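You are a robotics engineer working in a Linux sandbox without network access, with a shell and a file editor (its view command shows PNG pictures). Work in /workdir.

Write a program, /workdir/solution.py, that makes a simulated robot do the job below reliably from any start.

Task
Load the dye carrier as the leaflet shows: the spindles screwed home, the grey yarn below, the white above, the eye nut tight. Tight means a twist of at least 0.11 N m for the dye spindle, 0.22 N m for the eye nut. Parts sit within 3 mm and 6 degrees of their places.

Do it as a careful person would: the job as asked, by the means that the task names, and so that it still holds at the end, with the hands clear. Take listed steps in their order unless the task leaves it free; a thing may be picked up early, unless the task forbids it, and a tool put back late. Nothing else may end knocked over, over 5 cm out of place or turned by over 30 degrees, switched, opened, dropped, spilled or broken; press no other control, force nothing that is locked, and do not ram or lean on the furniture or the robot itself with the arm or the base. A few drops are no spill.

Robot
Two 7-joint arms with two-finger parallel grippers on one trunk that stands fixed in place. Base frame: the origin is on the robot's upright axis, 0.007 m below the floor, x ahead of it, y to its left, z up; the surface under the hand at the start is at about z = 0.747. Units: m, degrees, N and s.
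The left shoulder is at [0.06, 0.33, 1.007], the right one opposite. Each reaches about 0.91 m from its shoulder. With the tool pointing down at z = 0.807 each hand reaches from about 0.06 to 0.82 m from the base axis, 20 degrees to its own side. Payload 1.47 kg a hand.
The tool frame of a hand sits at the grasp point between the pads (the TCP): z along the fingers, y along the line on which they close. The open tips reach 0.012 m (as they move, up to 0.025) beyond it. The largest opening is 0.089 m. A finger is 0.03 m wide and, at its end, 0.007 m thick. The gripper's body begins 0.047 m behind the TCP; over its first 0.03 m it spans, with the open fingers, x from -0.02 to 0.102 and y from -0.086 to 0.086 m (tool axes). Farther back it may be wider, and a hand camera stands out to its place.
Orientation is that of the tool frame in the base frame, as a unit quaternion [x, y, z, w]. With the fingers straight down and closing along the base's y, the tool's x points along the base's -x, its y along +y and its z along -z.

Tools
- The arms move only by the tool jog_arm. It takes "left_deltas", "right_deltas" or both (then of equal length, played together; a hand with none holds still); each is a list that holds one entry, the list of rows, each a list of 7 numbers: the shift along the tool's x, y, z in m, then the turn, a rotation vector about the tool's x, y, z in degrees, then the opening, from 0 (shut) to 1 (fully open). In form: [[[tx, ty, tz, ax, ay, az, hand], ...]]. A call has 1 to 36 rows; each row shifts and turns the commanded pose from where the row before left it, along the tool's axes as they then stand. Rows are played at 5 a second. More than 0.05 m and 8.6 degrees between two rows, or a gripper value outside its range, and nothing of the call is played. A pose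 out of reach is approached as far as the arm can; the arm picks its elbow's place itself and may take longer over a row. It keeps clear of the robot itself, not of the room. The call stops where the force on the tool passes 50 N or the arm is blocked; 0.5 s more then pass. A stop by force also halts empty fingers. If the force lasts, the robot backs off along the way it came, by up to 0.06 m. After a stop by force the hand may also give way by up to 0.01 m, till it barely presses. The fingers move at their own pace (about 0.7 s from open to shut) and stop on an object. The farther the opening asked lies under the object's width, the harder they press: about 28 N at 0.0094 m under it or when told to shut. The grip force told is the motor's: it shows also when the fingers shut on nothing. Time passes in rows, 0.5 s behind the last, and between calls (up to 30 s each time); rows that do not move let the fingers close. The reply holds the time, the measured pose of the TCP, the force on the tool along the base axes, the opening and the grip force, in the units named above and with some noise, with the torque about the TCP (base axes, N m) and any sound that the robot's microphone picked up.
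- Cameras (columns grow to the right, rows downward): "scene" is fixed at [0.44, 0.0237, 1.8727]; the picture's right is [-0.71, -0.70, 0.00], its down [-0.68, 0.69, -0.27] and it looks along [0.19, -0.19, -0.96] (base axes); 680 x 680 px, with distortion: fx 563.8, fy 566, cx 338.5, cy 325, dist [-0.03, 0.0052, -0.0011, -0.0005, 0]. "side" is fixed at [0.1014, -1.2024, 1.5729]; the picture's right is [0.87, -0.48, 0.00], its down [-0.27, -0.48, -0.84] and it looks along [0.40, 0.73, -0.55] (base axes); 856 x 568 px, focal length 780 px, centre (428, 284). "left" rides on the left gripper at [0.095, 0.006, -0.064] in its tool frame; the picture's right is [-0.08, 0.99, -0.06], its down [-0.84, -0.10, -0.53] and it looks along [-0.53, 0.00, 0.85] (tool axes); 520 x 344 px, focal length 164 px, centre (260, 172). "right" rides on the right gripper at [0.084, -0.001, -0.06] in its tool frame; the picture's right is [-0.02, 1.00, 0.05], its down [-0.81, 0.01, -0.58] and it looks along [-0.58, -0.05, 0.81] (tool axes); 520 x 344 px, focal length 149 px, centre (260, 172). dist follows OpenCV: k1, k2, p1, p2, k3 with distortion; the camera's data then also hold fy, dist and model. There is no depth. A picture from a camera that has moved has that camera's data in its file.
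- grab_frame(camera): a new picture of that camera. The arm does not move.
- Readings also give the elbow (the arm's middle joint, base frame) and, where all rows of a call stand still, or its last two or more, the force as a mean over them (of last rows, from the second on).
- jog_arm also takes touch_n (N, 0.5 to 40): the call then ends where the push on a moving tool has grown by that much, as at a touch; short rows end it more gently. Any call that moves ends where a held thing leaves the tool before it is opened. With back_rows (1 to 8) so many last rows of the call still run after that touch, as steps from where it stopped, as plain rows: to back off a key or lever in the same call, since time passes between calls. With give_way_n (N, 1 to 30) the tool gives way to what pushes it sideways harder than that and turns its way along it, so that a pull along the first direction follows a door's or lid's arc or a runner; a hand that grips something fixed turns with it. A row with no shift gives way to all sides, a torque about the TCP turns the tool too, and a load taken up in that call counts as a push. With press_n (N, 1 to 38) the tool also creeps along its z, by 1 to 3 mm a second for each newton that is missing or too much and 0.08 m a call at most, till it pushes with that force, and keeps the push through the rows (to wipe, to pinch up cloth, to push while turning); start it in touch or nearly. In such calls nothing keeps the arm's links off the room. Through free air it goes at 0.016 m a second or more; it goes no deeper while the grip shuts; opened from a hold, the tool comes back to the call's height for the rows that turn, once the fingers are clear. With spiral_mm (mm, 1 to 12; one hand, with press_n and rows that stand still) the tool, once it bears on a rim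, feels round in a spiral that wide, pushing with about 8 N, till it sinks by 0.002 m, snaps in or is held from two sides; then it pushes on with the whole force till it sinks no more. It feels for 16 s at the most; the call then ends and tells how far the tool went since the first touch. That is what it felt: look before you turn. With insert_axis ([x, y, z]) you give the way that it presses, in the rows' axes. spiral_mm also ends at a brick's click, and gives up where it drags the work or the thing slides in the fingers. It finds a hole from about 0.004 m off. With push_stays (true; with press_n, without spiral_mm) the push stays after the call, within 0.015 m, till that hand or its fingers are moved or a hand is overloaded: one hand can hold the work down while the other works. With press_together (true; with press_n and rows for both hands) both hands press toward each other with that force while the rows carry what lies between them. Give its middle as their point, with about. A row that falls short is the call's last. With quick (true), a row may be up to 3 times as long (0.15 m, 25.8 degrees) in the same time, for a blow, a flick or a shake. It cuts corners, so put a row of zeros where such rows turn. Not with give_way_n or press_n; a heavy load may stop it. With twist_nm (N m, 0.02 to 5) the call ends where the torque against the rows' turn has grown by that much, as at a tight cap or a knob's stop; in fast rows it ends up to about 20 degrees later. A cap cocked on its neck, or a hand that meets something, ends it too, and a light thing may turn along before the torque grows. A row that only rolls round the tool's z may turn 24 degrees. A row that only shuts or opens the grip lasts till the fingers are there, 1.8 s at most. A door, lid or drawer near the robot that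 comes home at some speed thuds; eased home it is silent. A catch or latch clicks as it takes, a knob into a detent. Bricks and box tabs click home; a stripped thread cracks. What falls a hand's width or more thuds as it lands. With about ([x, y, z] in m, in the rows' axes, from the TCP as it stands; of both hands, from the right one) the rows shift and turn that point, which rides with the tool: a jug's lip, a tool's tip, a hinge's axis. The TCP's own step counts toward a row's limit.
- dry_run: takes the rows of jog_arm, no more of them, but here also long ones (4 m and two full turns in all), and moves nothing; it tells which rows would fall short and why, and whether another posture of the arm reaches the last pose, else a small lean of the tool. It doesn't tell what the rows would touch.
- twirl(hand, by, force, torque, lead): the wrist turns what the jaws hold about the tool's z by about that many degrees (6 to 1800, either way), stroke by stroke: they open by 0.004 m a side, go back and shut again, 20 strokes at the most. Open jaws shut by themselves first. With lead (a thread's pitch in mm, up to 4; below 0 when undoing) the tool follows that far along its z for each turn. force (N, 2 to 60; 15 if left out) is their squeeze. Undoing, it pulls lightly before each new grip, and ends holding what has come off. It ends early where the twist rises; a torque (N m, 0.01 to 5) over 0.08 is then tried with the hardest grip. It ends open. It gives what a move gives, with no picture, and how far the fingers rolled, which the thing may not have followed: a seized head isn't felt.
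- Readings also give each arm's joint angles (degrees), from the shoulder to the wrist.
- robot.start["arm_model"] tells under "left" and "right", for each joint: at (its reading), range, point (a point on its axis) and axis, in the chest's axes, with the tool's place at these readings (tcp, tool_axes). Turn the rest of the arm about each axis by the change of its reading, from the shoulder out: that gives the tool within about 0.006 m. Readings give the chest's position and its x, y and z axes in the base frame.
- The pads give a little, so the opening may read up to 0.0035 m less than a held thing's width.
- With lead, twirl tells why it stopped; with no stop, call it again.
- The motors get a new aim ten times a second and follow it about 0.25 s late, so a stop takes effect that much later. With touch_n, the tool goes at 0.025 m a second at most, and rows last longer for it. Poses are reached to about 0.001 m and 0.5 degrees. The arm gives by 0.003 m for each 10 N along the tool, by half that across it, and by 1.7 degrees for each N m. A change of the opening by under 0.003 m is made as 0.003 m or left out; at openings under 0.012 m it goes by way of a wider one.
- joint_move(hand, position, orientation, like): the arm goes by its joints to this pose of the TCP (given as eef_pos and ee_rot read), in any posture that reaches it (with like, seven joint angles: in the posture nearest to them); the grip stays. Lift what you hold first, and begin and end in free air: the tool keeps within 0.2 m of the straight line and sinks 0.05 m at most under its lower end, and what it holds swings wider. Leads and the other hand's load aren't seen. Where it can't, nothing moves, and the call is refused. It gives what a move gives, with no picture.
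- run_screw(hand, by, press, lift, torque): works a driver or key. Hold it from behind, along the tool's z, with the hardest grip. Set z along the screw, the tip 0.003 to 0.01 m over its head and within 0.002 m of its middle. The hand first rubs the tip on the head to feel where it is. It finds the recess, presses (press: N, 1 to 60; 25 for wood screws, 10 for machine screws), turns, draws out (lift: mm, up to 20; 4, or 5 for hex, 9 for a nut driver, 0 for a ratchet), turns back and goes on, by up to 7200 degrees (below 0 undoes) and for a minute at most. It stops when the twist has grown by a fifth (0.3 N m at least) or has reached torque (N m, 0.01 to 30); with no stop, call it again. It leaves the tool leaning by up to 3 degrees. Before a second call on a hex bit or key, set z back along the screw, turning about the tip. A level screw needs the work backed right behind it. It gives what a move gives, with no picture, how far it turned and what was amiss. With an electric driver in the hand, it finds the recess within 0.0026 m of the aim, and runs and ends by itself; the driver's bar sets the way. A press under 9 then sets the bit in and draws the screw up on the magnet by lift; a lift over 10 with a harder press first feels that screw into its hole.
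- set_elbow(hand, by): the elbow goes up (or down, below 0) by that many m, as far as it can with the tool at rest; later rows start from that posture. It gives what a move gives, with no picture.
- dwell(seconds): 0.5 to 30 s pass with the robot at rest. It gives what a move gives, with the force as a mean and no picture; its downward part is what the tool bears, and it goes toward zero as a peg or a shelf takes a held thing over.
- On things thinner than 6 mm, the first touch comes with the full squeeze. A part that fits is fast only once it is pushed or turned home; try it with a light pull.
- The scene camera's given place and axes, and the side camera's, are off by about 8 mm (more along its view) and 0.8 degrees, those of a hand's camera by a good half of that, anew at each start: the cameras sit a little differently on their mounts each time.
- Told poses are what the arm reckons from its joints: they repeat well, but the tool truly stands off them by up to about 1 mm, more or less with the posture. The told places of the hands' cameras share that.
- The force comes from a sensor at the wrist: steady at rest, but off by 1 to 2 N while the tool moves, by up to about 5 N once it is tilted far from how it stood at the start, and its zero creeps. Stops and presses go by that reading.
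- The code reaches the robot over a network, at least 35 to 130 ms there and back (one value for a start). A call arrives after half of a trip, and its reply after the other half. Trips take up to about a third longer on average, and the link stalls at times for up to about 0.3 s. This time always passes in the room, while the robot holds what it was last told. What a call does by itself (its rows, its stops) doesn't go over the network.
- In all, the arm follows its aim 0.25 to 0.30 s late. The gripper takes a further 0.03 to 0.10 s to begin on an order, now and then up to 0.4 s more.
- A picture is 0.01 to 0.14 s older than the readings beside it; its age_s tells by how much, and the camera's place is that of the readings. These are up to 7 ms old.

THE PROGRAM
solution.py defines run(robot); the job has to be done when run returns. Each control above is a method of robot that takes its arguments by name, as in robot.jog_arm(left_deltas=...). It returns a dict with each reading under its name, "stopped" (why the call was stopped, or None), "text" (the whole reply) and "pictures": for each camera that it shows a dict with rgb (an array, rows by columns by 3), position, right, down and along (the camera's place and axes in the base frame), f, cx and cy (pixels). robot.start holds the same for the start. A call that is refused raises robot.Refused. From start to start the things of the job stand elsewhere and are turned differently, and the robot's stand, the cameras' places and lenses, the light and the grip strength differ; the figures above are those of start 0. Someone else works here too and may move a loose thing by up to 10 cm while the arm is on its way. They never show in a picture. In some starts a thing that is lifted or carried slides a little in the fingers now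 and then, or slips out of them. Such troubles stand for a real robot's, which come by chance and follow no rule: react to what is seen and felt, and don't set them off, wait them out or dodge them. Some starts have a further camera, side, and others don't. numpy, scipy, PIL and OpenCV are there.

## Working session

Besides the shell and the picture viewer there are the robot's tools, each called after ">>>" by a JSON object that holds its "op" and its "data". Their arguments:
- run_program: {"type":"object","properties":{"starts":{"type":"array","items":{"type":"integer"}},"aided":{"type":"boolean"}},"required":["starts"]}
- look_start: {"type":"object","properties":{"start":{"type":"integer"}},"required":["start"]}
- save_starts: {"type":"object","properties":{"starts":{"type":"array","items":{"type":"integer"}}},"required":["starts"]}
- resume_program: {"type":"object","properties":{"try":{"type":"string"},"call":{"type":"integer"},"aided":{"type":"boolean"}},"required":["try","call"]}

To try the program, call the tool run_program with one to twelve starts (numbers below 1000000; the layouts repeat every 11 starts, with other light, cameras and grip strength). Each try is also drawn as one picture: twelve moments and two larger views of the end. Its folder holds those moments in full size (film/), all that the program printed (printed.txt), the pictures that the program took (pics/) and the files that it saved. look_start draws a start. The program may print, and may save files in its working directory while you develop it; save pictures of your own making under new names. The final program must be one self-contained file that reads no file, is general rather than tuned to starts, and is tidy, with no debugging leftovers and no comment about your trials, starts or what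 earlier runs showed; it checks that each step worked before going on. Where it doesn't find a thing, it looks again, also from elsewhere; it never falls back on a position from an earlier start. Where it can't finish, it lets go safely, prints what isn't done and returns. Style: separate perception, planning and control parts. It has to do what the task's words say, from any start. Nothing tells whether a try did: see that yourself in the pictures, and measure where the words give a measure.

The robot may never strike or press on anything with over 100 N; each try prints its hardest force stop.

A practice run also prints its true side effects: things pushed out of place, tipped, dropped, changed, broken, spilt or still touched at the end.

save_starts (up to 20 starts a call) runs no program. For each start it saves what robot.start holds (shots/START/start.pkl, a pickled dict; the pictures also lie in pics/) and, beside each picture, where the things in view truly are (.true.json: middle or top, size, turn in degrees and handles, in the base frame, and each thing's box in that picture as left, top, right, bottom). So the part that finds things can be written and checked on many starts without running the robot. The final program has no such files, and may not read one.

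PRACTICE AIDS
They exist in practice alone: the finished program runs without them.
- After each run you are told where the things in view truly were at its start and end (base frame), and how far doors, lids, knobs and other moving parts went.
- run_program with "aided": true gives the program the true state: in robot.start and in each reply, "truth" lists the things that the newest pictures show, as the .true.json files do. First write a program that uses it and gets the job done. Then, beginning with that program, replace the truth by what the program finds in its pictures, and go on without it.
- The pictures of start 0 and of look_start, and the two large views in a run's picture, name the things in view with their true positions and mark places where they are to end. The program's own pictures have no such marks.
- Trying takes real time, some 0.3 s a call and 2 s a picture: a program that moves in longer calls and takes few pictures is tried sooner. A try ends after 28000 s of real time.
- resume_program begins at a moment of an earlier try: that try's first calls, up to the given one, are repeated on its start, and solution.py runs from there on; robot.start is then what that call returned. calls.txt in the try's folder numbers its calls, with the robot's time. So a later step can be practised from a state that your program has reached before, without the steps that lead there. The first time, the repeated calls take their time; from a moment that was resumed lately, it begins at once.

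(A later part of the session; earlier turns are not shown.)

View /workdir/v/a.png

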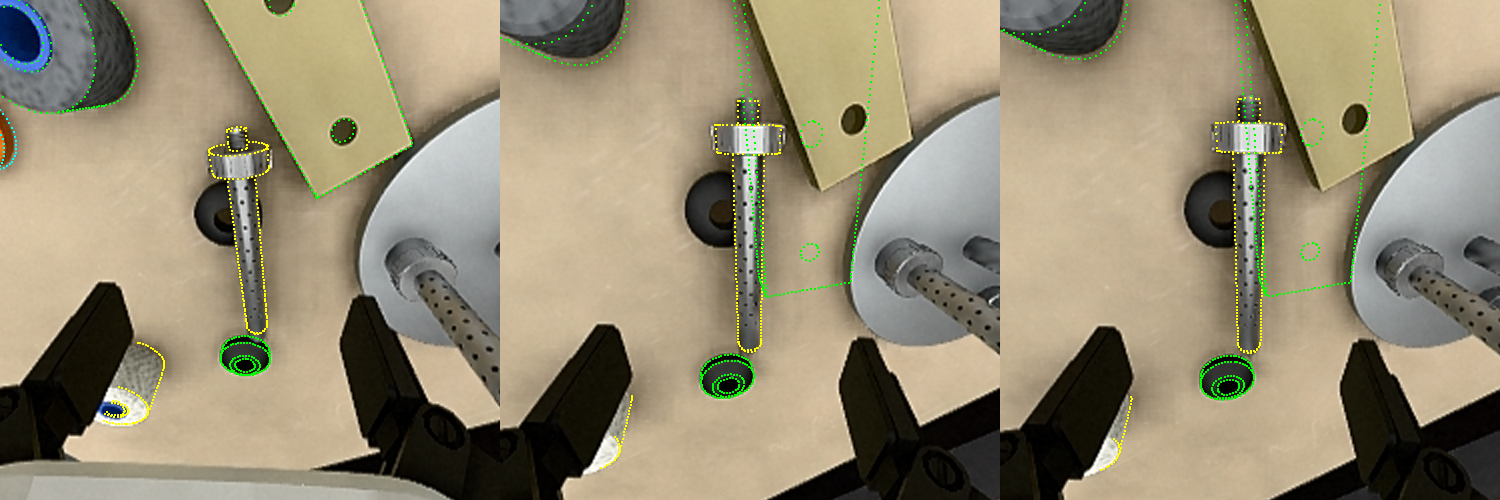

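```bash
cd /workdir && f(){ ./tr 27 $1 $2 $3 | grep -v -E "CHECKP|PIC" | cut -c1-150; echo; }; f 13 419 422; f 20 266 269; ./tr 27 20 270 290 | grep SEE;  f 20 386 388; ./tr 27 20 389 405 | grep SEE;  f 21 638 660 | grep -v swing; ./tr 27 17 486 500 | grep SEE; ./tr 27 18 474 495 | grep SEE; grep -h SEATED runs/027*/trace.txt | sort | uniq -c; grep -h PEG runs/027*/trace.txt | awk '{k=$2; a[k]=a[k]" "($4=="None"?"N":$4*1000)} END{for(k in a) print k,a[k]}';  grep -h "TOUCH \[" runs/027_start{11,13,16,17,18,19,20,21}/trace.txt | awk '{printf "%s ",$NF}'
```

```text
419 770.1 l _th2/thread_on/move 0.5077 0.0335 0.9603 F -0.2 -0.1 -1.3 w 0.0525 q7 138.3 
420 770.9 l _th2/thread_on/move 0.5072 0.0349 0.9658 F -0.4 -0.2 -0.9 w 0.0525 q7 138.2 
421 771.7 l thread_on/settle/move 0.5075 0.0348 0.9585 F -0.2 0.2 -0.9 w 0.0525 q7 138.2 
422 774.1 l _th2/thread_on/feel 0.5065 0.0351 0.9495 F -2.9 1.7 4.9 w 0.0525 q7 138.2 
MISHAP the left hand fell short of its aim

   SEE True dye spindle m=[0.8683, 0.2407, 0.7423] yaw=177.4 z=[0.045, 0.997, -0.064] s=0.9473 sc=0.89 moved [-4.8, -2.5, -0.2] err [63.3, -23.3, -9.7
267 490.4 l pick/descend/move 0.8469 0.216 0.816 F 0.1 -0.8 1.0 w 0.0232 q7 -80.3 
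268 491.2 l pick/descend/move 0.8459 0.2177 0.8115 F 0.3 -0.2 0.4 w 0.0232 q7 -80.6 
269 494.4 l pick/descend/feel 0.8581 0.2142 0.761 F 0.5 0.1 1.1 w 0.0232 q7 -81.6  ST 11: TOUCH
MISHAP the left fingers came down on something

   SEE True dye spindle m=[0.8682, 0.2397, 0.7427] yaw=177.6 z=[0.042, 0.997, -0.069] s=0.9473 sc=0.91 moved [-2.9, -3.7, -0.0] err [63.2, -24.3, -9.3]
   SEE True grey package m=[0.4195, -0.282, 0.7522] yaw=-0.0  s=0.9473 sc=0.84 moved [0.4, 2.3, 0.0] err [1.5, -5.0, -0.8]
387 699.7 r pick/descend/move 0.4197 -0.2819 0.8313 F 0.4 0.3 -0.4 w 0.0689 q7 -2.8 
388 702.7 r pick/descend/feel 0.4195 -0.2823 0.7851 F -0.1 -0.8 1.2 w 0.0689 q7 -2.7  ST 11: TOUCH
MISHAP the right fingers came down on something

   SEE True grey package m=[0.4004, -0.2111, 0.7522] yaw=-0.0  s=0.9473 sc=0.83 moved [0.7, -1.3, 0.0] err [-0.6, -0.1, 0.2]
   LOAD sealing cone d [-10.8, -0.0, 7.1] rot 1.8 sc=0.59 TRUE [0.5, -1.2, 0.3]
   BASE True  m=[0.5251, -0.0451, 0.8284] yaw=17.6  s=0.9429 sc=0.84 moved [-1.9, 1.8, 0.0]
640 1038.9 r _th2/thread_on/move 0.5913 -0.0341 0.9436 F -0.2 0.6 0.3 w 0.0412 q7 50.7 
641 1040.5 r _th2/thread_on/move 0.5921 -0.03 0.9417 F -0.1 0.8 0.1 w 0.0412 q7 51.0 
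642 1041.3 r thread_on/settle/move 0.5922 -0.0299 0.9347 F 0.1 0.6 0.1 w 0.0412 q7 51.0 
643 1042.0 r thread_on/settle/move 0.5917 -0.0318 0.9356 F -0.2 1.0 -0.1 w 0.0412 q7 50.6 
644 1044.4 r _th2/thread_on/feel 0.5912 -0.0317 0.9235 F -0.5 0.9 2.0 w 0.0412 q7 50.5 
645 1045.5 r _th2/thread_on/feel 0.5912 -0.0318 0.9235 F -0.4 0.7 1.3 w 0.0412 q7 50.5  ST 3: TOUCH
646 1046.5 r _th2/thread_on/open 0.5912 -0.0318 0.9233 F 0.1 0.9 0.4 w 0.0531 q7 50.5 
647 1047.4 r _th2/thread_on/move 0.5912 -0.032 0.9704 F 0.0 0.9 -0.1 w 0.0531 q7 50.7 
   SEATED False
   PEG sealing cone None sc 0.08 true [91.2, -22.5, -130.5]
649 1048.8 r inspect/look_from/open 0.5914 -0.0319 0.9709 F 0.1 0.9 -0.1 w 0.0887 q7 50.7 
   BASE True  m=[0.5254, -0.047, 0.8284] yaw=17.3  s=0.9429 sc=0.77 moved [0.3, -1.9, 0.0]
   PEG sealing cone None sc 0.05 true [90.8, -20.3, -130.5]
MISHAP the sealing cone isn't down in its place
652 1052.5 r withdraw/let_go 0.6462 -0.007 1.023 F 0.0 0.8 0.2 w 0.0887 q7 11.6  right hand out of reach, approached as far as the arm can: row 6 (row
   SURVEY base(0.53,-0.05,0.77) washer(0.43,-0.26,1.00) plate(0.77,-0.44,0.92) cone(0.51,-0.21,0.94) cone(0.39,0.23,0.93) cone(0.67,-0.05,0.93) nut(0.
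656 1068.4 l pick/look_from/open 0.0925 0.704 1.0584 F 0.0 0.2 0.1 w 0.0887 q7 0.6 
   SEE True sealing cone m=[0.3939, 0.2274, 0.7495] yaw=-0.0  s=0.9429 sc=0.81 moved [0.5, 0.2, 0.0] err [-1.1, 0.4, -0.5]
660 1075.0 l pick/descend/move 0.3945 0.2275 0.8205 F -0.2 0.1 -0.2 w 0.06 q7 -2.8 

   SEE True package spacer m=[0.4036, 0.5461, 0.7452] yaw=-0.0  s=1.0216 sc=0.96 moved [-1.3, -0.4, 0.0] err [-0.4, 0.1, 0.2]
   SEE True grey package m=[0.7988, -0.2589, 0.7682] yaw=-0.0  s=0.9623 sc=1.00 moved [5.3, -3.7, 0.0] err [-0.2, 0.1, -0.8]
   SEE True grey package m=[0.7294, -0.3055, 0.7682] yaw=-0.0  s=0.9623 sc=0.99 moved [0.6, 0.2, 0.0] err [0.4, -0.5, -0.8]
     45    SEATED False
     52    SEATED True
star  6 4 4 2 4 4
sealing  -2 0 -2 2 0 0 -2 4 -2 0 0 -2 -2 2 2 -2 0 -2 N N -2 -2 0
grey  0 -4 -6 -6 -6 -6 -4 -6 -6 -4 -2 -2 -6 -6 -4 -4 0 -6 -4 -6 -4
white  -2 -6 0 0 2 0 0 2 2 -2 2 -2 0 4 -2 0 4 0 -4 0 0
package  -2 -2 -2 -2 0 0 -2 -2 0 0 -2 0 2 0 -2 4 -2 2 0 -2 2
thick  2 -2 2 -4 -4 4
4.8 -2.0 1.6 1.3 1.3 1.2 -1.3 -1.2 1.0 0.8 0.5 0.9 -3.3 0.3 0.5 0.6 0.6 1.4 -1.4 1.2 0.9 0.8 0.9 4.0 -0.4 1.7 1.5 1.6 1.0 -8.1 1.3 1.1 1.1 -11.6 -0.5 0.8 0.6 0.5 1.3 1.3 2.3 -0.3 -0.6 -0.5 0.9 
```

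```bash
cd /workdir && wc -l src/* && cat src/30_vision.py
```

```text
    17 src/00_head.py
   108 src/10_geometry.py
   275 src/20_shapes.py
   257 src/30_vision.py
   379 src/40_survey.py
   177 src/50_arm.py
   500 src/60_plan.py
   247 src/70_hand.py
   328 src/80_job.py
   272 src/90_load.py
  2560 total
# ======================================================================================================================
# Perception: pictures
# ======================================================================================================================

DIRECTIONS = 12
EDGE_CONTRAST = 0.04


class View:
    """One picture with its camera.

    `mount` corrects the camera's told pose, in the camera's own axes.  `blinds` are the hulls of what is known to
    be in the way.  Colours are judged against the table's, `table_tone`.
    """

    def __init__(self, picture, mount=Pose(), blinds=None, table_tone=None):
        u, _, vt = np.linalg.svd(np.column_stack([picture[key] for key in ("right", "down", "along")]))
        self.told = Pose(picture["position"], u @ vt)
        self.mount = mount
        self.focus = np.array([picture["f"], picture.get("fy", picture["f"])], float)
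        self.centre = np.array([picture["cx"], picture["cy"]]) - 0.5
        self.distortion = np.array(picture.get("dist", np.zeros(5)), float)
        self.tone = np.log(cv2.GaussianBlur(np.asarray(picture["rgb"], np.float32), (0, 0), 0.7) + 8)
        self.size = np.array(self.tone.shape[1::-1])
        self.blinds = np.zeros((0, FACETS + 2, 4)) if blinds is None else blinds
        self.table_tone = table_tone

    @property
    def pose(self):
        return self.told @ self.mount

    def bend(self, xy):
        k1, k2, p1, p2, k3 = self.distortion
        x, y = xy[..., 0], xy[..., 1]
        r2 = x * x + y * y
        gain = 1 + r2 * (k1 + r2 * (k2 + r2 * k3))
        return np.stack([x * gain + 2 * p1 * x * y + p2 * (r2 + 2 * x * x),
                         y * gain + 2 * p2 * x * y + p1 * (r2 + 2 * y * y)], -1)

    def project(self, points, mount=None):
        seen = (self.told @ (mount or self.mount)).local(points)
        return self.bend(seen[..., :2] / np.maximum(seen[..., 2:], 1e-3)) * self.focus + self.centre

    def on_plane(self, pixels, z):
        """Where the rays of these pixels meet the level plane at height z."""
        target = xy = (np.asarray(pixels, float) - self.centre) / self.focus
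        for _ in range(4):
            xy = xy + target - self.bend(xy)
        pose = self.pose
        rays = np.concatenate([xy, np.ones_like(xy[..., :1])], -1) @ pose.R.T
        return pose.p + rays * (z - pose.p[2]) / np.minimum(rays[..., 2:], -1e-3)

    def frames(self, pixels, border=3):
        return np.all((pixels >= border) & (pixels < self.size - 1 - border), axis=-1)

    def shows(self, points):
        """Which points are in the picture and behind no blind."""
        return self.frames(self.project(points)) & ~hidden(points, self.pose.p, self.blinds)

    def pixels_per_metre(self, point):
        return self.focus[0] / max(self.pose.local(point)[2], 0.02)

    def tone_at(self, points):
        """The median colour at these points."""
        columns, rows = np.rint(self.project(points[self.shows(points)])).astype(int).T
        return np.median(self.tone[rows, columns], axis=0)

    @cached_property
    def colours(self):
        """For each colour of the kit, how well each pixel matches it, from 0 to 1."""
        r, g, b = np.moveaxis(self.tone - self.table_tone, 2, 0)
        light, red, blue = (r + g + b) / 3, r - g, b - (r + g) / 2
        neutral, core = ramp(blue - 0.7 * red, 0.04, 0.1), ramp(blue, 0.5, 0.7)
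        around = cv2.medianBlur(np.clip(100 * light + 160, 0, 255).astype(np.uint8), 61) / 100 - 1.6
        glint = ramp(np.abs(light - around), 0.2, 0.4) * ramp(blue, -0.3, -0.2)
        return {
            "table": ramp(np.hypot(red, blue), 0.12, 0.08) * ramp(light, -0.9, -0.7),
            "core": core,
            "orange": ramp(red, 0.24, 0.34) * ramp(blue, -0.2, -0.35),
            "yellow": ramp(red, 0.36, 0.28) * ramp(blue, -0.22, -0.38),
            "black": ramp(light, -0.55, -0.85) * (1 - core),
            "white": np.maximum(neutral * ramp(light, -0.25, 0.05), core),
            "grey": np.maximum(neutral * ramp(light, 0.1, -0.1), core),
            "steel": neutral * (1 - core),
            "polished": np.maximum(neutral, glint) * (1 - core),
            "wood": (1 - neutral) * ramp(blue, -0.45, -0.35) * ramp(light, -0.45, -0.2),
            "print": ramp(cv2.blur(self.edges.max(0), (51, 51)), 0.1, 0.55),
            "hole": ramp(cv2.morphologyEx(light, cv2.MORPH_BLACKHAT, disc(6)), 0.25, 0.45),
        }

    @cached_property
    def relief(self):
        """Lightness and two colour differences, in which edges are sought."""
        r, g, b = np.moveaxis(np.exp(self.tone) / 140, 2, 0)
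        return np.dstack([(r + g + b) / 3, r - g, 1.5 * (b - (r + g) / 2)])

    @cached_property
    def edges(self):
        """For each direction, how clearly an edge faces that way at or beside each pixel."""
        gx, gy = (cv2.Sobel(self.relief, -1, *order, scale=1 / 8) for order in ((1, 0), (0, 1)))
        xx, xy, yy = (cv2.GaussianBlur((a * b).sum(2), (0, 0), 0.7) for a, b in ((gx, gx), (gx, gy), (gy, gy)))
        strength = np.sqrt(np.hypot(xx - yy, 2 * xy))
        strength = strength ** 2 / (strength ** 2 + (EDGE_CONTRAST / 2) ** 2)
        facing = np.arctan2(2 * xy, xx - yy) / 2
        maps = [strength * ramp(np.abs(np.cos(facing - np.pi * k / DIRECTIONS)), 0.85, 0.97) for k in range(DIRECTIONS)]
        return np.array([(m + cv2.dilate(m, np.ones((3, 3), np.uint8))) / 2 for m in maps])

    def outline(self, thing, covers=None):
        """The visible outline of a thing: points in its own frame, their pixels, and the normals in the picture."""
        eye = self.pose.p
        local, tangents = thing.kind.shape.outline(thing.pose.local(eye) / thing.scale)
        points = thing.point(local)
        pixels = self.project(points)
        along = self.project(points + 0.0005 * tangents @ thing.pose.R.T) - pixels
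        hulls = [thing.hulls(-0.0003), self.blinds] + ([] if covers is None else [covers])
        keep = self.frames(pixels) & ~hidden(points, eye, np.concatenate(hulls))
        return local[keep], pixels[keep], unit(along[keep])[:, ::-1] * (1, -1)

    def silhouette(self, thing, grown=0):
        """The mask of the pixels that a thing covers, grown by so many pixels."""
        mask = np.zeros(self.tone.shape[:2], np.uint8)
        for solid in thing.kind.shape.solids:
            pixels = np.clip(self.project(thing.point(solid.skin)), -2000, 2000)
            cv2.fillConvexPoly(mask, cv2.convexHull(np.rint(pixels).astype(np.int32)), 1)
        return cv2.dilate(mask, disc(grown)) > 0

    def nearest_edges(self, pixels, normals, reach):
        """How far along each normal the likeliest edge lies, and how clear it is."""
        steps = np.arange(-reach - 1, reach + 1.01, 0.5)
        line = pixels[:, None] + steps[:, None] * normals[:, None]
        aside = normals[:, None, ::-1] * (1, -1)
        profile = np.mean([cv2.remap(self.relief, (line + k * aside).astype(np.float32), None, cv2.INTER_CUBIC,
                                     borderMode=cv2.BORDER_REPLICATE) for k in (-0.8, 0, 0.8)], axis=0)
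        slope = norm(profile[:, 2:] - profile[:, :-2])
        before, here, after, steps = slope[:, :-2], slope[:, 1:-1], slope[:, 2:], steps[2:-2]
        merit = np.sqrt(here) * ((here >= before) & (here > after)) * np.exp(-0.7 * (steps / reach) ** 2)
        best = np.arange(len(pixels)), merit.argmax(1)
        before, here, after = before[best], here[best], after[best]
        between = np.clip((before - after) / np.minimum(before - 2 * here + after, -1e-9), -1, 1) / 4
        return steps[best[1]] + between, ramp(here, EDGE_CONTRAST / 4, EDGE_CONTRAST) * (merit[best] > 0)


def disc(radius):
    return cv2.getStructuringElement(cv2.MORPH_ELLIPSE, (2 * int(radius) + 1,) * 2)


def window_means(maps, layers, pixels, reach):
    """The mean of the maps at these pixels, for each shift of the pixels within `reach`."""
    first = np.rint(pixels).astype(int) - reach
    corner, span = first.min(0), 2 * reach + 1
    columns, rows = (np.arange(a, b) for a, b in zip(corner, first.max(0) + span))
    patch = maps[:, np.clip(rows, 0, maps.shape[1] - 1)[:, None], np.clip(columns, 0, maps.shape[2] - 1)]
    total = np.zeros(span[::-1], np.float32)
    for layer, (column, row) in zip(layers, first - corner):
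        total += patch[layer, row:row + span[1], column:column + span[0]]
    return total / len(first)


def match(view, thing, paint, reach, covers=None):
    """Slides a thing's picture by up to `reach` pixels each way; gives it where its edges and `paint` fit best."""
    reach = np.broadcast_to(reach, 2)
    _, pixels, normals = view.outline(thing, covers)
    skin = thing.skin
    skin = (thing.middle + 0.9 * (skin - thing.middle))[::len(skin) // 100 + 1]
    skin = skin[view.shows(skin)]
    if len(pixels) < 15 or len(skin) < 15:
        return replace(thing, score=0.0)
    some = slice(None, None, len(pixels) // 200 + 1)
    layers = np.rint(np.arctan2(normals[some, 1], normals[some, 0]) * DIRECTIONS / np.pi).astype(int) % DIRECTIONS
    edge = window_means(view.edges, layers, pixels[some], reach)
    colour = window_means(paint[None], np.zeros(len(skin), int), view.project(skin), reach)
    score = edge * np.sqrt(colour)
    row, column = np.unravel_index(score.argmax(), score.shape)
    middle = view.on_plane(view.project(thing.middle) - reach + (column, row), thing.middle[2])
    return replace(thing, pose=thing.pose.shifted(middle - thing.middle), score=float(score[row, column]))


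def core_share(view, thing):
    """How much of the middle of a standing package's upper face has the blue of its core."""
    face = thing.middle + thing.height / 2 * Z + 0.008 * rim(0.008, EDGE_STEP)
    columns, rows = np.clip(np.rint(view.project(face)).astype(int), 0, view.size - 1).T
    return float(view.colours["core"][rows, columns].mean())


def match_any(view, guesses, paint, reach, covers=None):
    """Of several guesses at how one thing lies, the one that matches well and leaves little paint around it."""
    def merit(thing):
        around = view.silhouette(thing, 6) & ~view.silhouette(thing, 2)
        return thing.score * (1.2 - paint[around].sum() / max(around.sum(), 1))

    found = [match(view, thing, paint, reach, covers) for thing in guesses]
    for thing in found:
        if thing.kind.shape is PACKAGE:
            thing.score *= ramp(core_share(view, thing), 0, 0.3) if thing.stands else 0.7
    return max(sorted(found, key=lambda thing: thing.score)[-12:], key=merit)


def match_near(view, guesses, distance, covers=None):
    """Seeks a thing within this distance of where it is guessed to be."""
    reach = int(min(distance * view.pixels_per_metre(guesses[0].middle), 70)) + 1
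    return match_any(view, guesses, view.colours[guesses[0].kind.colour], reach, covers)


@dataclass(frozen=True)
class Slack:
    """How far a fit may expect to be off: along and about three axes, in scale, and in the camera's mount."""
    shift: tuple = (0.01, 0.01, 0)
    turn: tuple = (0, 0, 0)
    scale: float = 0.0
    mount: tuple = (0, 0, 0, 0, 0, 0)

    @property
    def spread(self):
        return np.array([*self.shift, *self.turn, self.scale, *self.mount])


def fit(views, thing, slack, reaches=(3, 2, 1.5), frame=None, covers=None):
    """Moves a thing till its outline lies on the edges in the views.

    The slack is along the axes of `frame`.  Where it frees the camera's mount, the views get the mount found.
    The thing's score becomes the share of its visible outline that lies on an edge.
    """
    spread, frame = slack.spread, np.eye(3) if frame is None else frame
    free = np.flatnonzero(spread)

    def state(x):
        full = np.zeros(len(spread))
        full[free] = x * spread[free]
        pose = thing.pose.turned(rotation(frame @ full[3:6]), thing.middle).shifted(frame @ full[:3])
        return replace(thing, pose=pose, scale=thing.scale * (1 + full[6])), Pose(full[7:10], rotation(full[10:]))

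    def misses(x):
        moved, change = state(x)
        return np.concatenate([((view.project(moved.point(local), mount @ change) - edge) * normals).sum(1)
                               for view, mount, local, edge, normals in pairs])

    x, mounts = np.zeros(len(free)), [view.mount for view in views]
    for reach in reaches:
        pairs, clarity = [], []
        for view, mount in zip(views, mounts):
            local, pixels, normals = view.outline(state(x)[0], covers)
            if len(local):
                offsets, clear = view.nearest_edges(pixels, normals, reach)
                pairs.append((view, mount, local, pixels + offsets[:, None] * normals, normals))
                clarity.append(clear)
        if sum(map(len, clarity)) < 12:
            return replace(thing, score=0.0)
        clarity, miss = np.concatenate(clarity), misses(x)
        slopes = np.column_stack([(misses(x + 0.01 * way) - miss) / 0.01 for way in np.eye(len(x))])
        step = np.zeros(len(x))
        for _ in range(6):
            weighted = slopes.T * clarity / (1 + ((miss + slopes @ step) / (0.35 * reach)) ** 2)
            step = np.linalg.solve(weighted @ slopes + np.eye(len(x)), -weighted @ miss - x)
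        x = x + step
        for view, mount in zip(views, mounts):
            view.mount = mount @ state(x)[1]
    return replace(state(x)[0], score=float(np.mean(clarity * (np.abs(misses(x)) < 1))))
```

```bash
cd /workdir && cat src/40_survey.py
```

```text
# ======================================================================================================================
# Perception: what lies on the table
# ======================================================================================================================

TABLE_GUESS = 0.742
TABLE_MIDDLE = np.array(list(product(spaced(0.35, 0.85, 0.02), spaced(-0.56, 0.56, 0.02), [TABLE_GUESS])))
SEARCH_ORDER = ((SPACER, WASHER), (WHITE, GREY), (STAR,), (CONE, SPINDLE, NUT))
SCALES = (0.93, 0.98, 1.03, 1.08)
SPINDLE_TILTS = (74, 78, 82, 85, 88, 91, 94, 97, 101, 106)
LEAST_MATCH = {"steel": 0.36, "polished": 0.45, "wood": 0.36, "print": 0.55, "grey": 0.42, "white": 0.42,
               "black": 0.42, "orange": 0.3, "yellow": 0.3}


def blobs(mask, least_area):
    """The masks of the connected patches of at least this area, largest first."""
    _, labels, stats, _ = cv2.connectedComponentsWithStats(mask.astype(np.uint8))
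    areas = stats[1:, cv2.CC_STAT_AREA]
    return [labels == 1 + k for k in np.argsort(-areas)[:16] if areas[k] >= least_area]


def round_peak(values, radius):
    """The mask of a disc round the highest value."""
    return cv2.circle(np.zeros(values.shape, np.uint8), cv2.minMaxLoc(values)[3], int(radius), 1, -1)


def best_of(things):
    return max(things, key=lambda thing: thing.score, default=None)


def is_found(thing):
    return thing is not None and thing.score >= LEAST_MATCH[thing.kind.colour]


def ways_to_lie(thing, in_doubt):
    """Guesses at how a thing lies: about as thought or, if that is in doubt, in any way that looks alike from afar."""
    if in_doubt and (thing.kind is NUT or thing.kind.shape is PACKAGE):
        return [thing.turned(R @ thing.pose.R.T).resting_on(thing.foot) for R in thing.kind.attitudes()]
    turns = (0,) if thing.stands and len(thing.kind.rests[0][1]) == 1 else (-3, 0, 3)
    flips = (0, 180) if in_doubt and thing.kind is SPINDLE else (0,)
    return [thing.turned(rotation((turn + flip) * Z)) for turn, flip in product(turns, flips)]


def look_alikes(thing, floor):
    """Ways to lie that a first match can't tell apart: a spindle with an end propped up, the nut a little turned."""
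    if thing.kind is SPINDLE:
        across, tilt = unit(np.cross(Z, thing.pose.z)), angle_between(thing.pose.z, Z)
        return [thing.turned(rotation((lean - tilt) * across)).resting_on(floor) for lean in SPINDLE_TILTS]
    return [thing.turned(rotation(turn * Z)) for turn in range(-32, 33, 8)] if thing.kind is NUT else []


def table_corners(view):
    """The corners of the table's top in a picture from above."""
    top = cv2.morphologyEx((view.colours["table"] > 0.5).astype(np.uint8), cv2.MORPH_OPEN, disc(3))
    return cv2.convexHull(cv2.findNonZero(blobs(top, 1)[0].astype(np.uint8)))[:, 0]


class Survey:
    """Finds things in a zone of one picture.  Pixels that one thing explains aren't used again."""

    def __init__(self, view, table, zone, disproved=()):
        self.view, self.table, self.zone, self.disproved = view, table, zone > 0, disproved

    def strike_out(self, thing, grown=1):
        self.zone &= ~self.view.silhouette(thing, grown)

    def best_in(self, blob, kind, scale, paint):
        """The thing of this kind that fits best with its middle within the blob's box."""
        left, top, width, height = cv2.boundingRect(blob.astype(np.uint8))
        guesses = []
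        for attitude in kind.attitudes():
            thing = Thing(kind, Pose(R=attitude), scale).resting_on(self.table + (BLOCK_TOP if kind is STAR else 0))
            middle = self.view.on_plane((left + width / 2, top + height / 2), thing.middle[2])
            guesses.append(thing.shifted(middle - thing.middle))
        return match_any(self.view, guesses, paint, np.array([width, height]) // 2 + 3)

    def candidates(self, kind, scale, known):
        """The best thing of a kind in each patch of its colour.  `known` keeps them from call to call."""
        view = self.view
        paint = view.colours[kind.colour] * self.zone
        for thing in self.disproved:
            if thing.kind is kind:
                paint *= ~view.silhouette(thing)
        sample = Thing(kind, Pose(view.on_plane(view.centre, self.table)), scale)
        mask = cv2.morphologyEx((paint > 0.5).astype(np.uint8), cv2.MORPH_CLOSE, disc(2))
        for patch in blobs(mask, 0.15 * view.silhouette(sample).sum()):
            key = kind, np.flatnonzero(patch).tobytes()
            if key not in known:
                known[key] = self.best_in(patch, kind, scale, paint)
            yield known[key]

    def find(self, wanted, scale):
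        """The things whose kinds are listed (one entry for each thing), the best matches first."""
        wanted, found, known = list(wanted), [], {}
        while wanted:
            best = best_of(thing for kind in dict.fromkeys(wanted) for thing in self.candidates(kind, scale, known))
            if not is_found(best):
                break
            found.append(best)
            wanted.remove(best.kind)
            self.strike_out(best)
            known = {key: thing for key, thing in known.items() if not thing.is_near(best)}
        return found

    def find_large(self, kind, blob, paint, scales=SCALES):
        """A large thing, with its size."""
        sized = [fit([self.view], self.best_in(blob, kind, scale, paint), Slack(turn=(0, 0, 5), scale=0.05), (5, 3, 2))
                 for scale in scales]
        thing = best_of(replace(thing, score=match_near(self.view, [thing], 0).score) for thing in sized)
        if not is_found(thing):
            return None
        self.strike_out(thing, 3 if kind is LEAFLET else 1)
        return thing

    def find_base(self, kind=BASE, scales=SCALES):
        paint = self.view.colours["steel"] * self.zone
        radius = PLATE_RADIUS * self.view.pixels_per_metre(TABLE_MIDDLE.mean(0))
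        inner, outer = (disc(share * radius).astype(np.float32) for share in (1.0, 1.35))
        inside, within = (cv2.filter2D(paint, -1, kernel) for kernel in (inner, outer))
        roundness = inside / inner.sum() - (within - inside) / (outer.sum() - inner.sum())
        return self.find_large(kind, round_peak(roundness, radius / 2), paint, scales)

    def find_leaflet(self):
        paint = self.view.colours["print"]
        side = int(0.2 * self.view.pixels_per_metre(TABLE_MIDDLE.mean(0)))
        density = cv2.blur(paint * self.zone, (side, side))
        for _ in range(3):
            peak = round_peak(density, side)
            leaflet = self.find_large(LEAFLET, peak, paint)
            if leaflet is not None:
                return leaflet
            density[peak > 0] = 0
        return None

    def find_wood(self, kind, blob):
        """Wood may have the table's colour, so it is sought by its edges."""
        thing = self.best_in(blob, kind, 1.0, self.view.colours["wood"])
        return fit([self.view], thing, Slack(turn=(0, 0, 3), scale=0.04)) if is_found(thing) else None

    def find_block(self, star):
        near = cv2.circle(np.zeros(self.zone.shape, np.uint8), np.rint(self.view.project(star.middle)).astype(int),
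                          int(0.03 * self.view.pixels_per_metre(star.middle)), 1, -1)
        paint = np.maximum(self.view.colours["wood"], self.view.silhouette(star))
        return self.best_in(near, BLOCK, star.scale, paint)

    def find_rack(self):
        holes = ((self.view.colours["hole"] > 0.5) & self.zone).astype(np.uint8)
        places = blobs(cv2.dilate(holes, disc(0.04 * self.view.pixels_per_metre(TABLE_MIDDLE.mean(0)))), 1)
        racks = filter(None, (self.find_wood(RACK, place) for place in places))
        return best_of(replace(rack, score=match_near(self.view, [rack], 0).score) for rack in racks)


class Drift:
    """The error of the places that the overhead camera gives, learnt from things that a hand has seen as well."""
    SPREAD = np.array([0.02, 0.02, 0.015, 0.015])

    def __init__(self):
        self.pairs, self.terms = {}, np.zeros(4)

    def basis(self, place):
        x, y, _ = place - TABLE_MIDDLE.mean(0)
        return np.array([[1, 0, x, -y], [0, 1, y, x], [0, 0, 0, 0]]) * self.SPREAD

    def at(self, place):
        return self.basis(place) @ self.terms

    def learn(self, surveyed, seen):
        self.pairs[tuple(surveyed)] = self.basis(surveyed), level(seen - surveyed)
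        bases, errors = map(np.array, zip(*self.pairs.values()))
        weights = np.ones(len(errors))
        for _ in range(5):
            weighted = bases * weights[:, None, None] / 0.003 ** 2
            normal = np.einsum("nij,nik->jk", weighted, bases) + np.eye(4)
            self.terms = np.linalg.solve(normal, np.einsum("nij,ni->j", weighted, errors))
            weights = 1 / (1 + (norm(bases @ self.terms - errors) / 0.004) ** 2)


class Scene:
    """What is known of the table and the things on it.

    `mounted` parts are in the base's frame.  `surveyed` holds the places that the overhead camera gave, and `unseen`
    the things that no hand has looked at since.  `missed` are things that weren't there when a hand looked.
    """

    def __init__(self):
        self.table, self.corners = TABLE_GUESS, None
        self.base, self.base_measured = None, False
        self.mounted, self.loose, self.fixtures = [], [], {}
        self.drift, self.surveyed, self.unseen, self.missed = Drift(), {}, set(), []

    @property
    def scale(self):
        return self.base.scale

    @property
    def on_base(self):
        return [thing.at(self.base.pose @ thing.pose) for thing in self.mounted]

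    def parts(self, kind):
        return [thing for thing in self.loose if thing.kind is kind]

    def wanted(self, kinds):
        """One entry for each part of these kinds that isn't mounted yet."""
        return [kind for kind in kinds for _ in range(kind.count - sum(thing.kind is kind for thing in self.mounted))]

    def things(self, but=()):
        everything = [self.base, *self.on_base, *self.loose, *self.fixtures.values()]
        return [thing for thing in everything if thing is not None and thing not in but]

    def covers(self, target):
        """The hulls of the neighbours that may hide some of a thing."""
        near = [thing.hulls(-0.0003) for thing in self.things([target]) if thing.is_near(target, 0.02)]
        return np.concatenate(near) if near else None

    def edge_distance(self, point):
        """How far inside the table's edge a point is."""
        return cv2.pointPolygonTest(self.corners[:, :2].astype(np.float32), tuple(map(float, point[:2])), True)

    def floor_under(self, thing, tolerance):
        """The height of the table, the block or the base's plate if the thing lies on it, else of its own foot."""
        on_plate = thing.kind is not self.base.kind and norm(level(thing.middle - self.base.middle)) < self.base.radius
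        steps = [PLATE_TOP] if on_plate else [0, BLOCK_TOP] if thing.kind is STAR else [0]
        floor = min((self.table + step * self.scale for step in steps), key=lambda z: abs(z - thing.foot))
        return floor if thing.foot - floor < tolerance else thing.foot

    def forget_survey(self, thing):
        self.surveyed.pop(thing, None)
        self.unseen.discard(thing)

    def take(self, thing):
        self.forget_survey(thing)
        self.loose.remove(thing)

    def set_table(self, z):
        for thing in self.things():
            thing.pose = thing.pose.shifted((z - self.table) * Z)
        self.table = z

    def set_scale(self, scale):
        for thing in [self.base, *self.loose]:
            thing.scale = scale

    def survey_error(self, place):
        """What has to be added to a place that the overhead camera gives."""
        return self.drift.at(place) + (self.table - TABLE_GUESS) * Z

    def as_surveyed(self, thing):
        return thing.shifted(-self.survey_error(thing.middle))

    def correct_unseen(self):
        for thing in self.unseen:
            place = self.surveyed[thing]
            thing.pose = thing.pose.shifted(place + self.survey_error(place) - thing.middle)

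    def read_overhead(self, view):
        """Finds everything anew in a picture from above that no arm is in."""
        corners = table_corners(view)
        zone = cv2.fillConvexPoly(np.zeros(view.size[::-1], np.uint8), corners, 1)
        survey = Survey(view, TABLE_GUESS, zone, list(map(self.as_surveyed, self.missed)))
        leaflet = survey.find_leaflet()
        if self.base_measured:
            self.follow_base(survey)
        else:
            self.base = survey.find_base()
        if self.base is None:
            return
        self.corners = view.on_plane(corners, TABLE_GUESS)
        self.loose = [thing for kinds in SEARCH_ORDER for thing in survey.find(self.wanted(kinds), self.scale)]
        fixtures = list(filter(None, [leaflet, survey.find_rack()]))
        if BLOCK not in self.fixtures:
            fixtures += map(survey.find_block, self.parts(STAR))
        self.fixtures.update({thing.kind: thing for thing in fixtures})
        fresh = self.loose + fixtures + ([] if self.base_measured else [self.base])
        self.surveyed = {thing: thing.middle for thing in fresh}
        self.unseen = set(fresh)
        self.correct_unseen()

    def follow_base(self, survey):
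        """Strikes the base and its parts out of a survey, and notices if it has been moved."""
        view, base = survey.view, self.base
        seen = match_near(view, [self.as_surveyed(base)], 0.012)
        found = Survey(view, TABLE_GUESS, survey.zone).find_base(base.kind, (self.scale,))
        if found is not None and norm(level(found.middle - seen.middle)) > 0.012 and found.score > seen.score:
            yaw = bearing(base.pose.x) + wrapped(bearing(found.pose.x) - bearing(base.pose.x), 120)
            seen = found.at(Pose(found.pose.p, rotation(yaw * Z)))
            base.pose = seen.pose.shifted(self.survey_error(seen.middle))
        for thing in [seen] + [thing.at(seen.pose @ thing.pose) for thing in self.mounted]:
            survey.strike_out(thing, 4)

    def seek(self, view, kind):
        """Looks for a part of this kind in all of a hand's picture, also on the base's plate."""
        pixels = np.dstack(np.meshgrid(*map(np.arange, view.size)))
        places = view.on_plane(pixels, self.table)
        zone = norm(level(places - view.pose.p)) < 0.35
        for a, b in zip(self.corners, np.roll(self.corners, 1, 0)):
            inward = np.cross(Z, b - a)
            zone &= ((places - a) @ inward) * ((self.corners.mean(0) - a) @ inward) > 0
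        known = [replace(self.base, kind=POST_AND_BOSSES), *self.things([self.base])]
        view.blinds = np.concatenate([view.blinds] + [thing.hulls() for thing in known])
        survey = Survey(view, self.table, zone)
        for thing in known:
            survey.strike_out(thing, 2)
        for thing in survey.find([kind] * 3, self.scale):
            found = self.locate(view, thing, 0.005, 0.015)
            if found is not None and found.score > 0.6 and view.shows(found.skin).mean() > 0.4:
                self.loose.append(found)
                return

    def locate(self, view, thing, distance, tolerance, in_doubt=False):
        """Seeks a thing near its place in a hand's picture.  `tolerance` is how far off heights may seem in it."""
        covers = self.covers(thing)
        found = match_near(view, ways_to_lie(thing, in_doubt), distance, covers)
        if not is_found(found):
            return None
        lean = 0 if found.stands else 15 if thing.kind is NUT else 4

        def refined(guess, freedom):
            slack = Slack((0.004, 0.004, 0.008 * freedom), (lean * freedom, lean * freedom, 5))
            guess = match_near(view, ways_to_lie(guess, False), 0.012, covers)
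            guess = fit([view], guess, slack, (4, 3, 2, 1.5), covers=covers)
            sight = guess.middle - view.pose.p
            return guess.shifted(sight * (self.floor_under(guess, tolerance) - guess.foot) / sight[2])

        return max([refined(found, 1), *(refined(guess, 0.02) for guess in look_alikes(found, self.table))],
                   key=lambda guess: fit([view], guess, Slack(), (1.5,), covers=covers).score)

    def read_close(self, view, target, tolerance):
        """Brings a thing and its neighbours up to date from a hand's picture.  Tells whether it is there."""
        near = [thing for thing in [*self.loose, *self.fixtures.values()]
                if thing is not target and thing.kind is not LEAFLET and thing.is_near(target, 0.08)
                and view.shows(thing.skin[::10]).mean() > 0.7]
        for thing in [target, *near]:
            distance = 0.05 if not self.drift.pairs else 0.02 if thing in self.unseen or thing is target else 0.01
            found = self.locate(view, thing, distance, tolerance, in_doubt=thing is target)
            if found is None and thing is target:
                self.missed.append(replace(target))
                return False
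            if found is not None:
                thing.pose, thing.score = found.pose, found.score
                self.unseen.discard(thing)
                if thing in self.surveyed:
                    self.drift.learn(self.surveyed[thing], thing.middle)
                    self.correct_unseen()
        return True

    def read_base(self, view, held=None):
        """Brings the base's place up to date from a calibrated hand's picture.  Tells whether it is there."""
        base, best = self.base, None
        for start in (base, match_near(view, [base], 0.03)):
            covers = [part.at(start.pose @ part.pose).hulls(0.001) for part in self.mounted if part.kind is not SPINDLE]
            covers += [] if held is None else [held.hulls(0.002)]
            found = fit([view], start, Slack((0.003, 0.003, 0), (0, 0, 2)), (5, 3, 2, 1.5, 1.5),
                        covers=np.concatenate(covers) if covers else None)
            best = found if best is None or found.score > best.score + 0.1 else best
        if best.score > 0.55:
            base.pose, base.score = best.pose, best.score
        return best.score > 0.55

    def height_on_peg(self, view, part):
        """How far above its place a part (in the base's frame) sits on its peg, or None if it isn't there."""
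        part = part.at(self.base.pose @ part.pose)
        paint, covers, rises = view.colours[part.kind.colour], self.covers(part), spaced(-0.006, 0.05, 0.002)
        scores = [match(view, part.shifted(rise * Z), paint, 1, covers).score for rise in rises]
        return rises[np.argmax(scores)] if max(scores) >= LEAST_MATCH[part.kind.colour] else None


def read_load(view, load, tool):
    """How a held thing seems to sit between the pads, along which it may have slid and turned; in the tool's frame."""
    held, best = load.at(tool @ load.pose), None
    slides = [tool.R @ (x, 0, z) for x, z in product(spaced(-0.012, 0.012, 0.003), (-0.005, 0, 0.005, 0.01))]
    leans = [held.turned(rotation(lean * tool.y)) for lean in ((0, -6, 6, -12, 12) if load.kind is SPINDLE else (0,))]
    paint = view.colours[load.kind.colour]
    starts = [max(map(lean.shifted, slides), key=lambda guess: match(view, guess, paint, 1).score) for lean in leans]
    for start in (held, *starts):
        start = start.shifted(-((start.middle - held.middle) @ tool.y) * tool.y)
        found = fit([view], start, Slack((0.004, 0, 0.004), (0, 4, 0)), (5, 3, 2, 1.5, 1.5), tool.R)
        best = found if best is None or found.score > best.score + 0.1 else best
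    return best.at(tool.inverse() @ best.pose)
```

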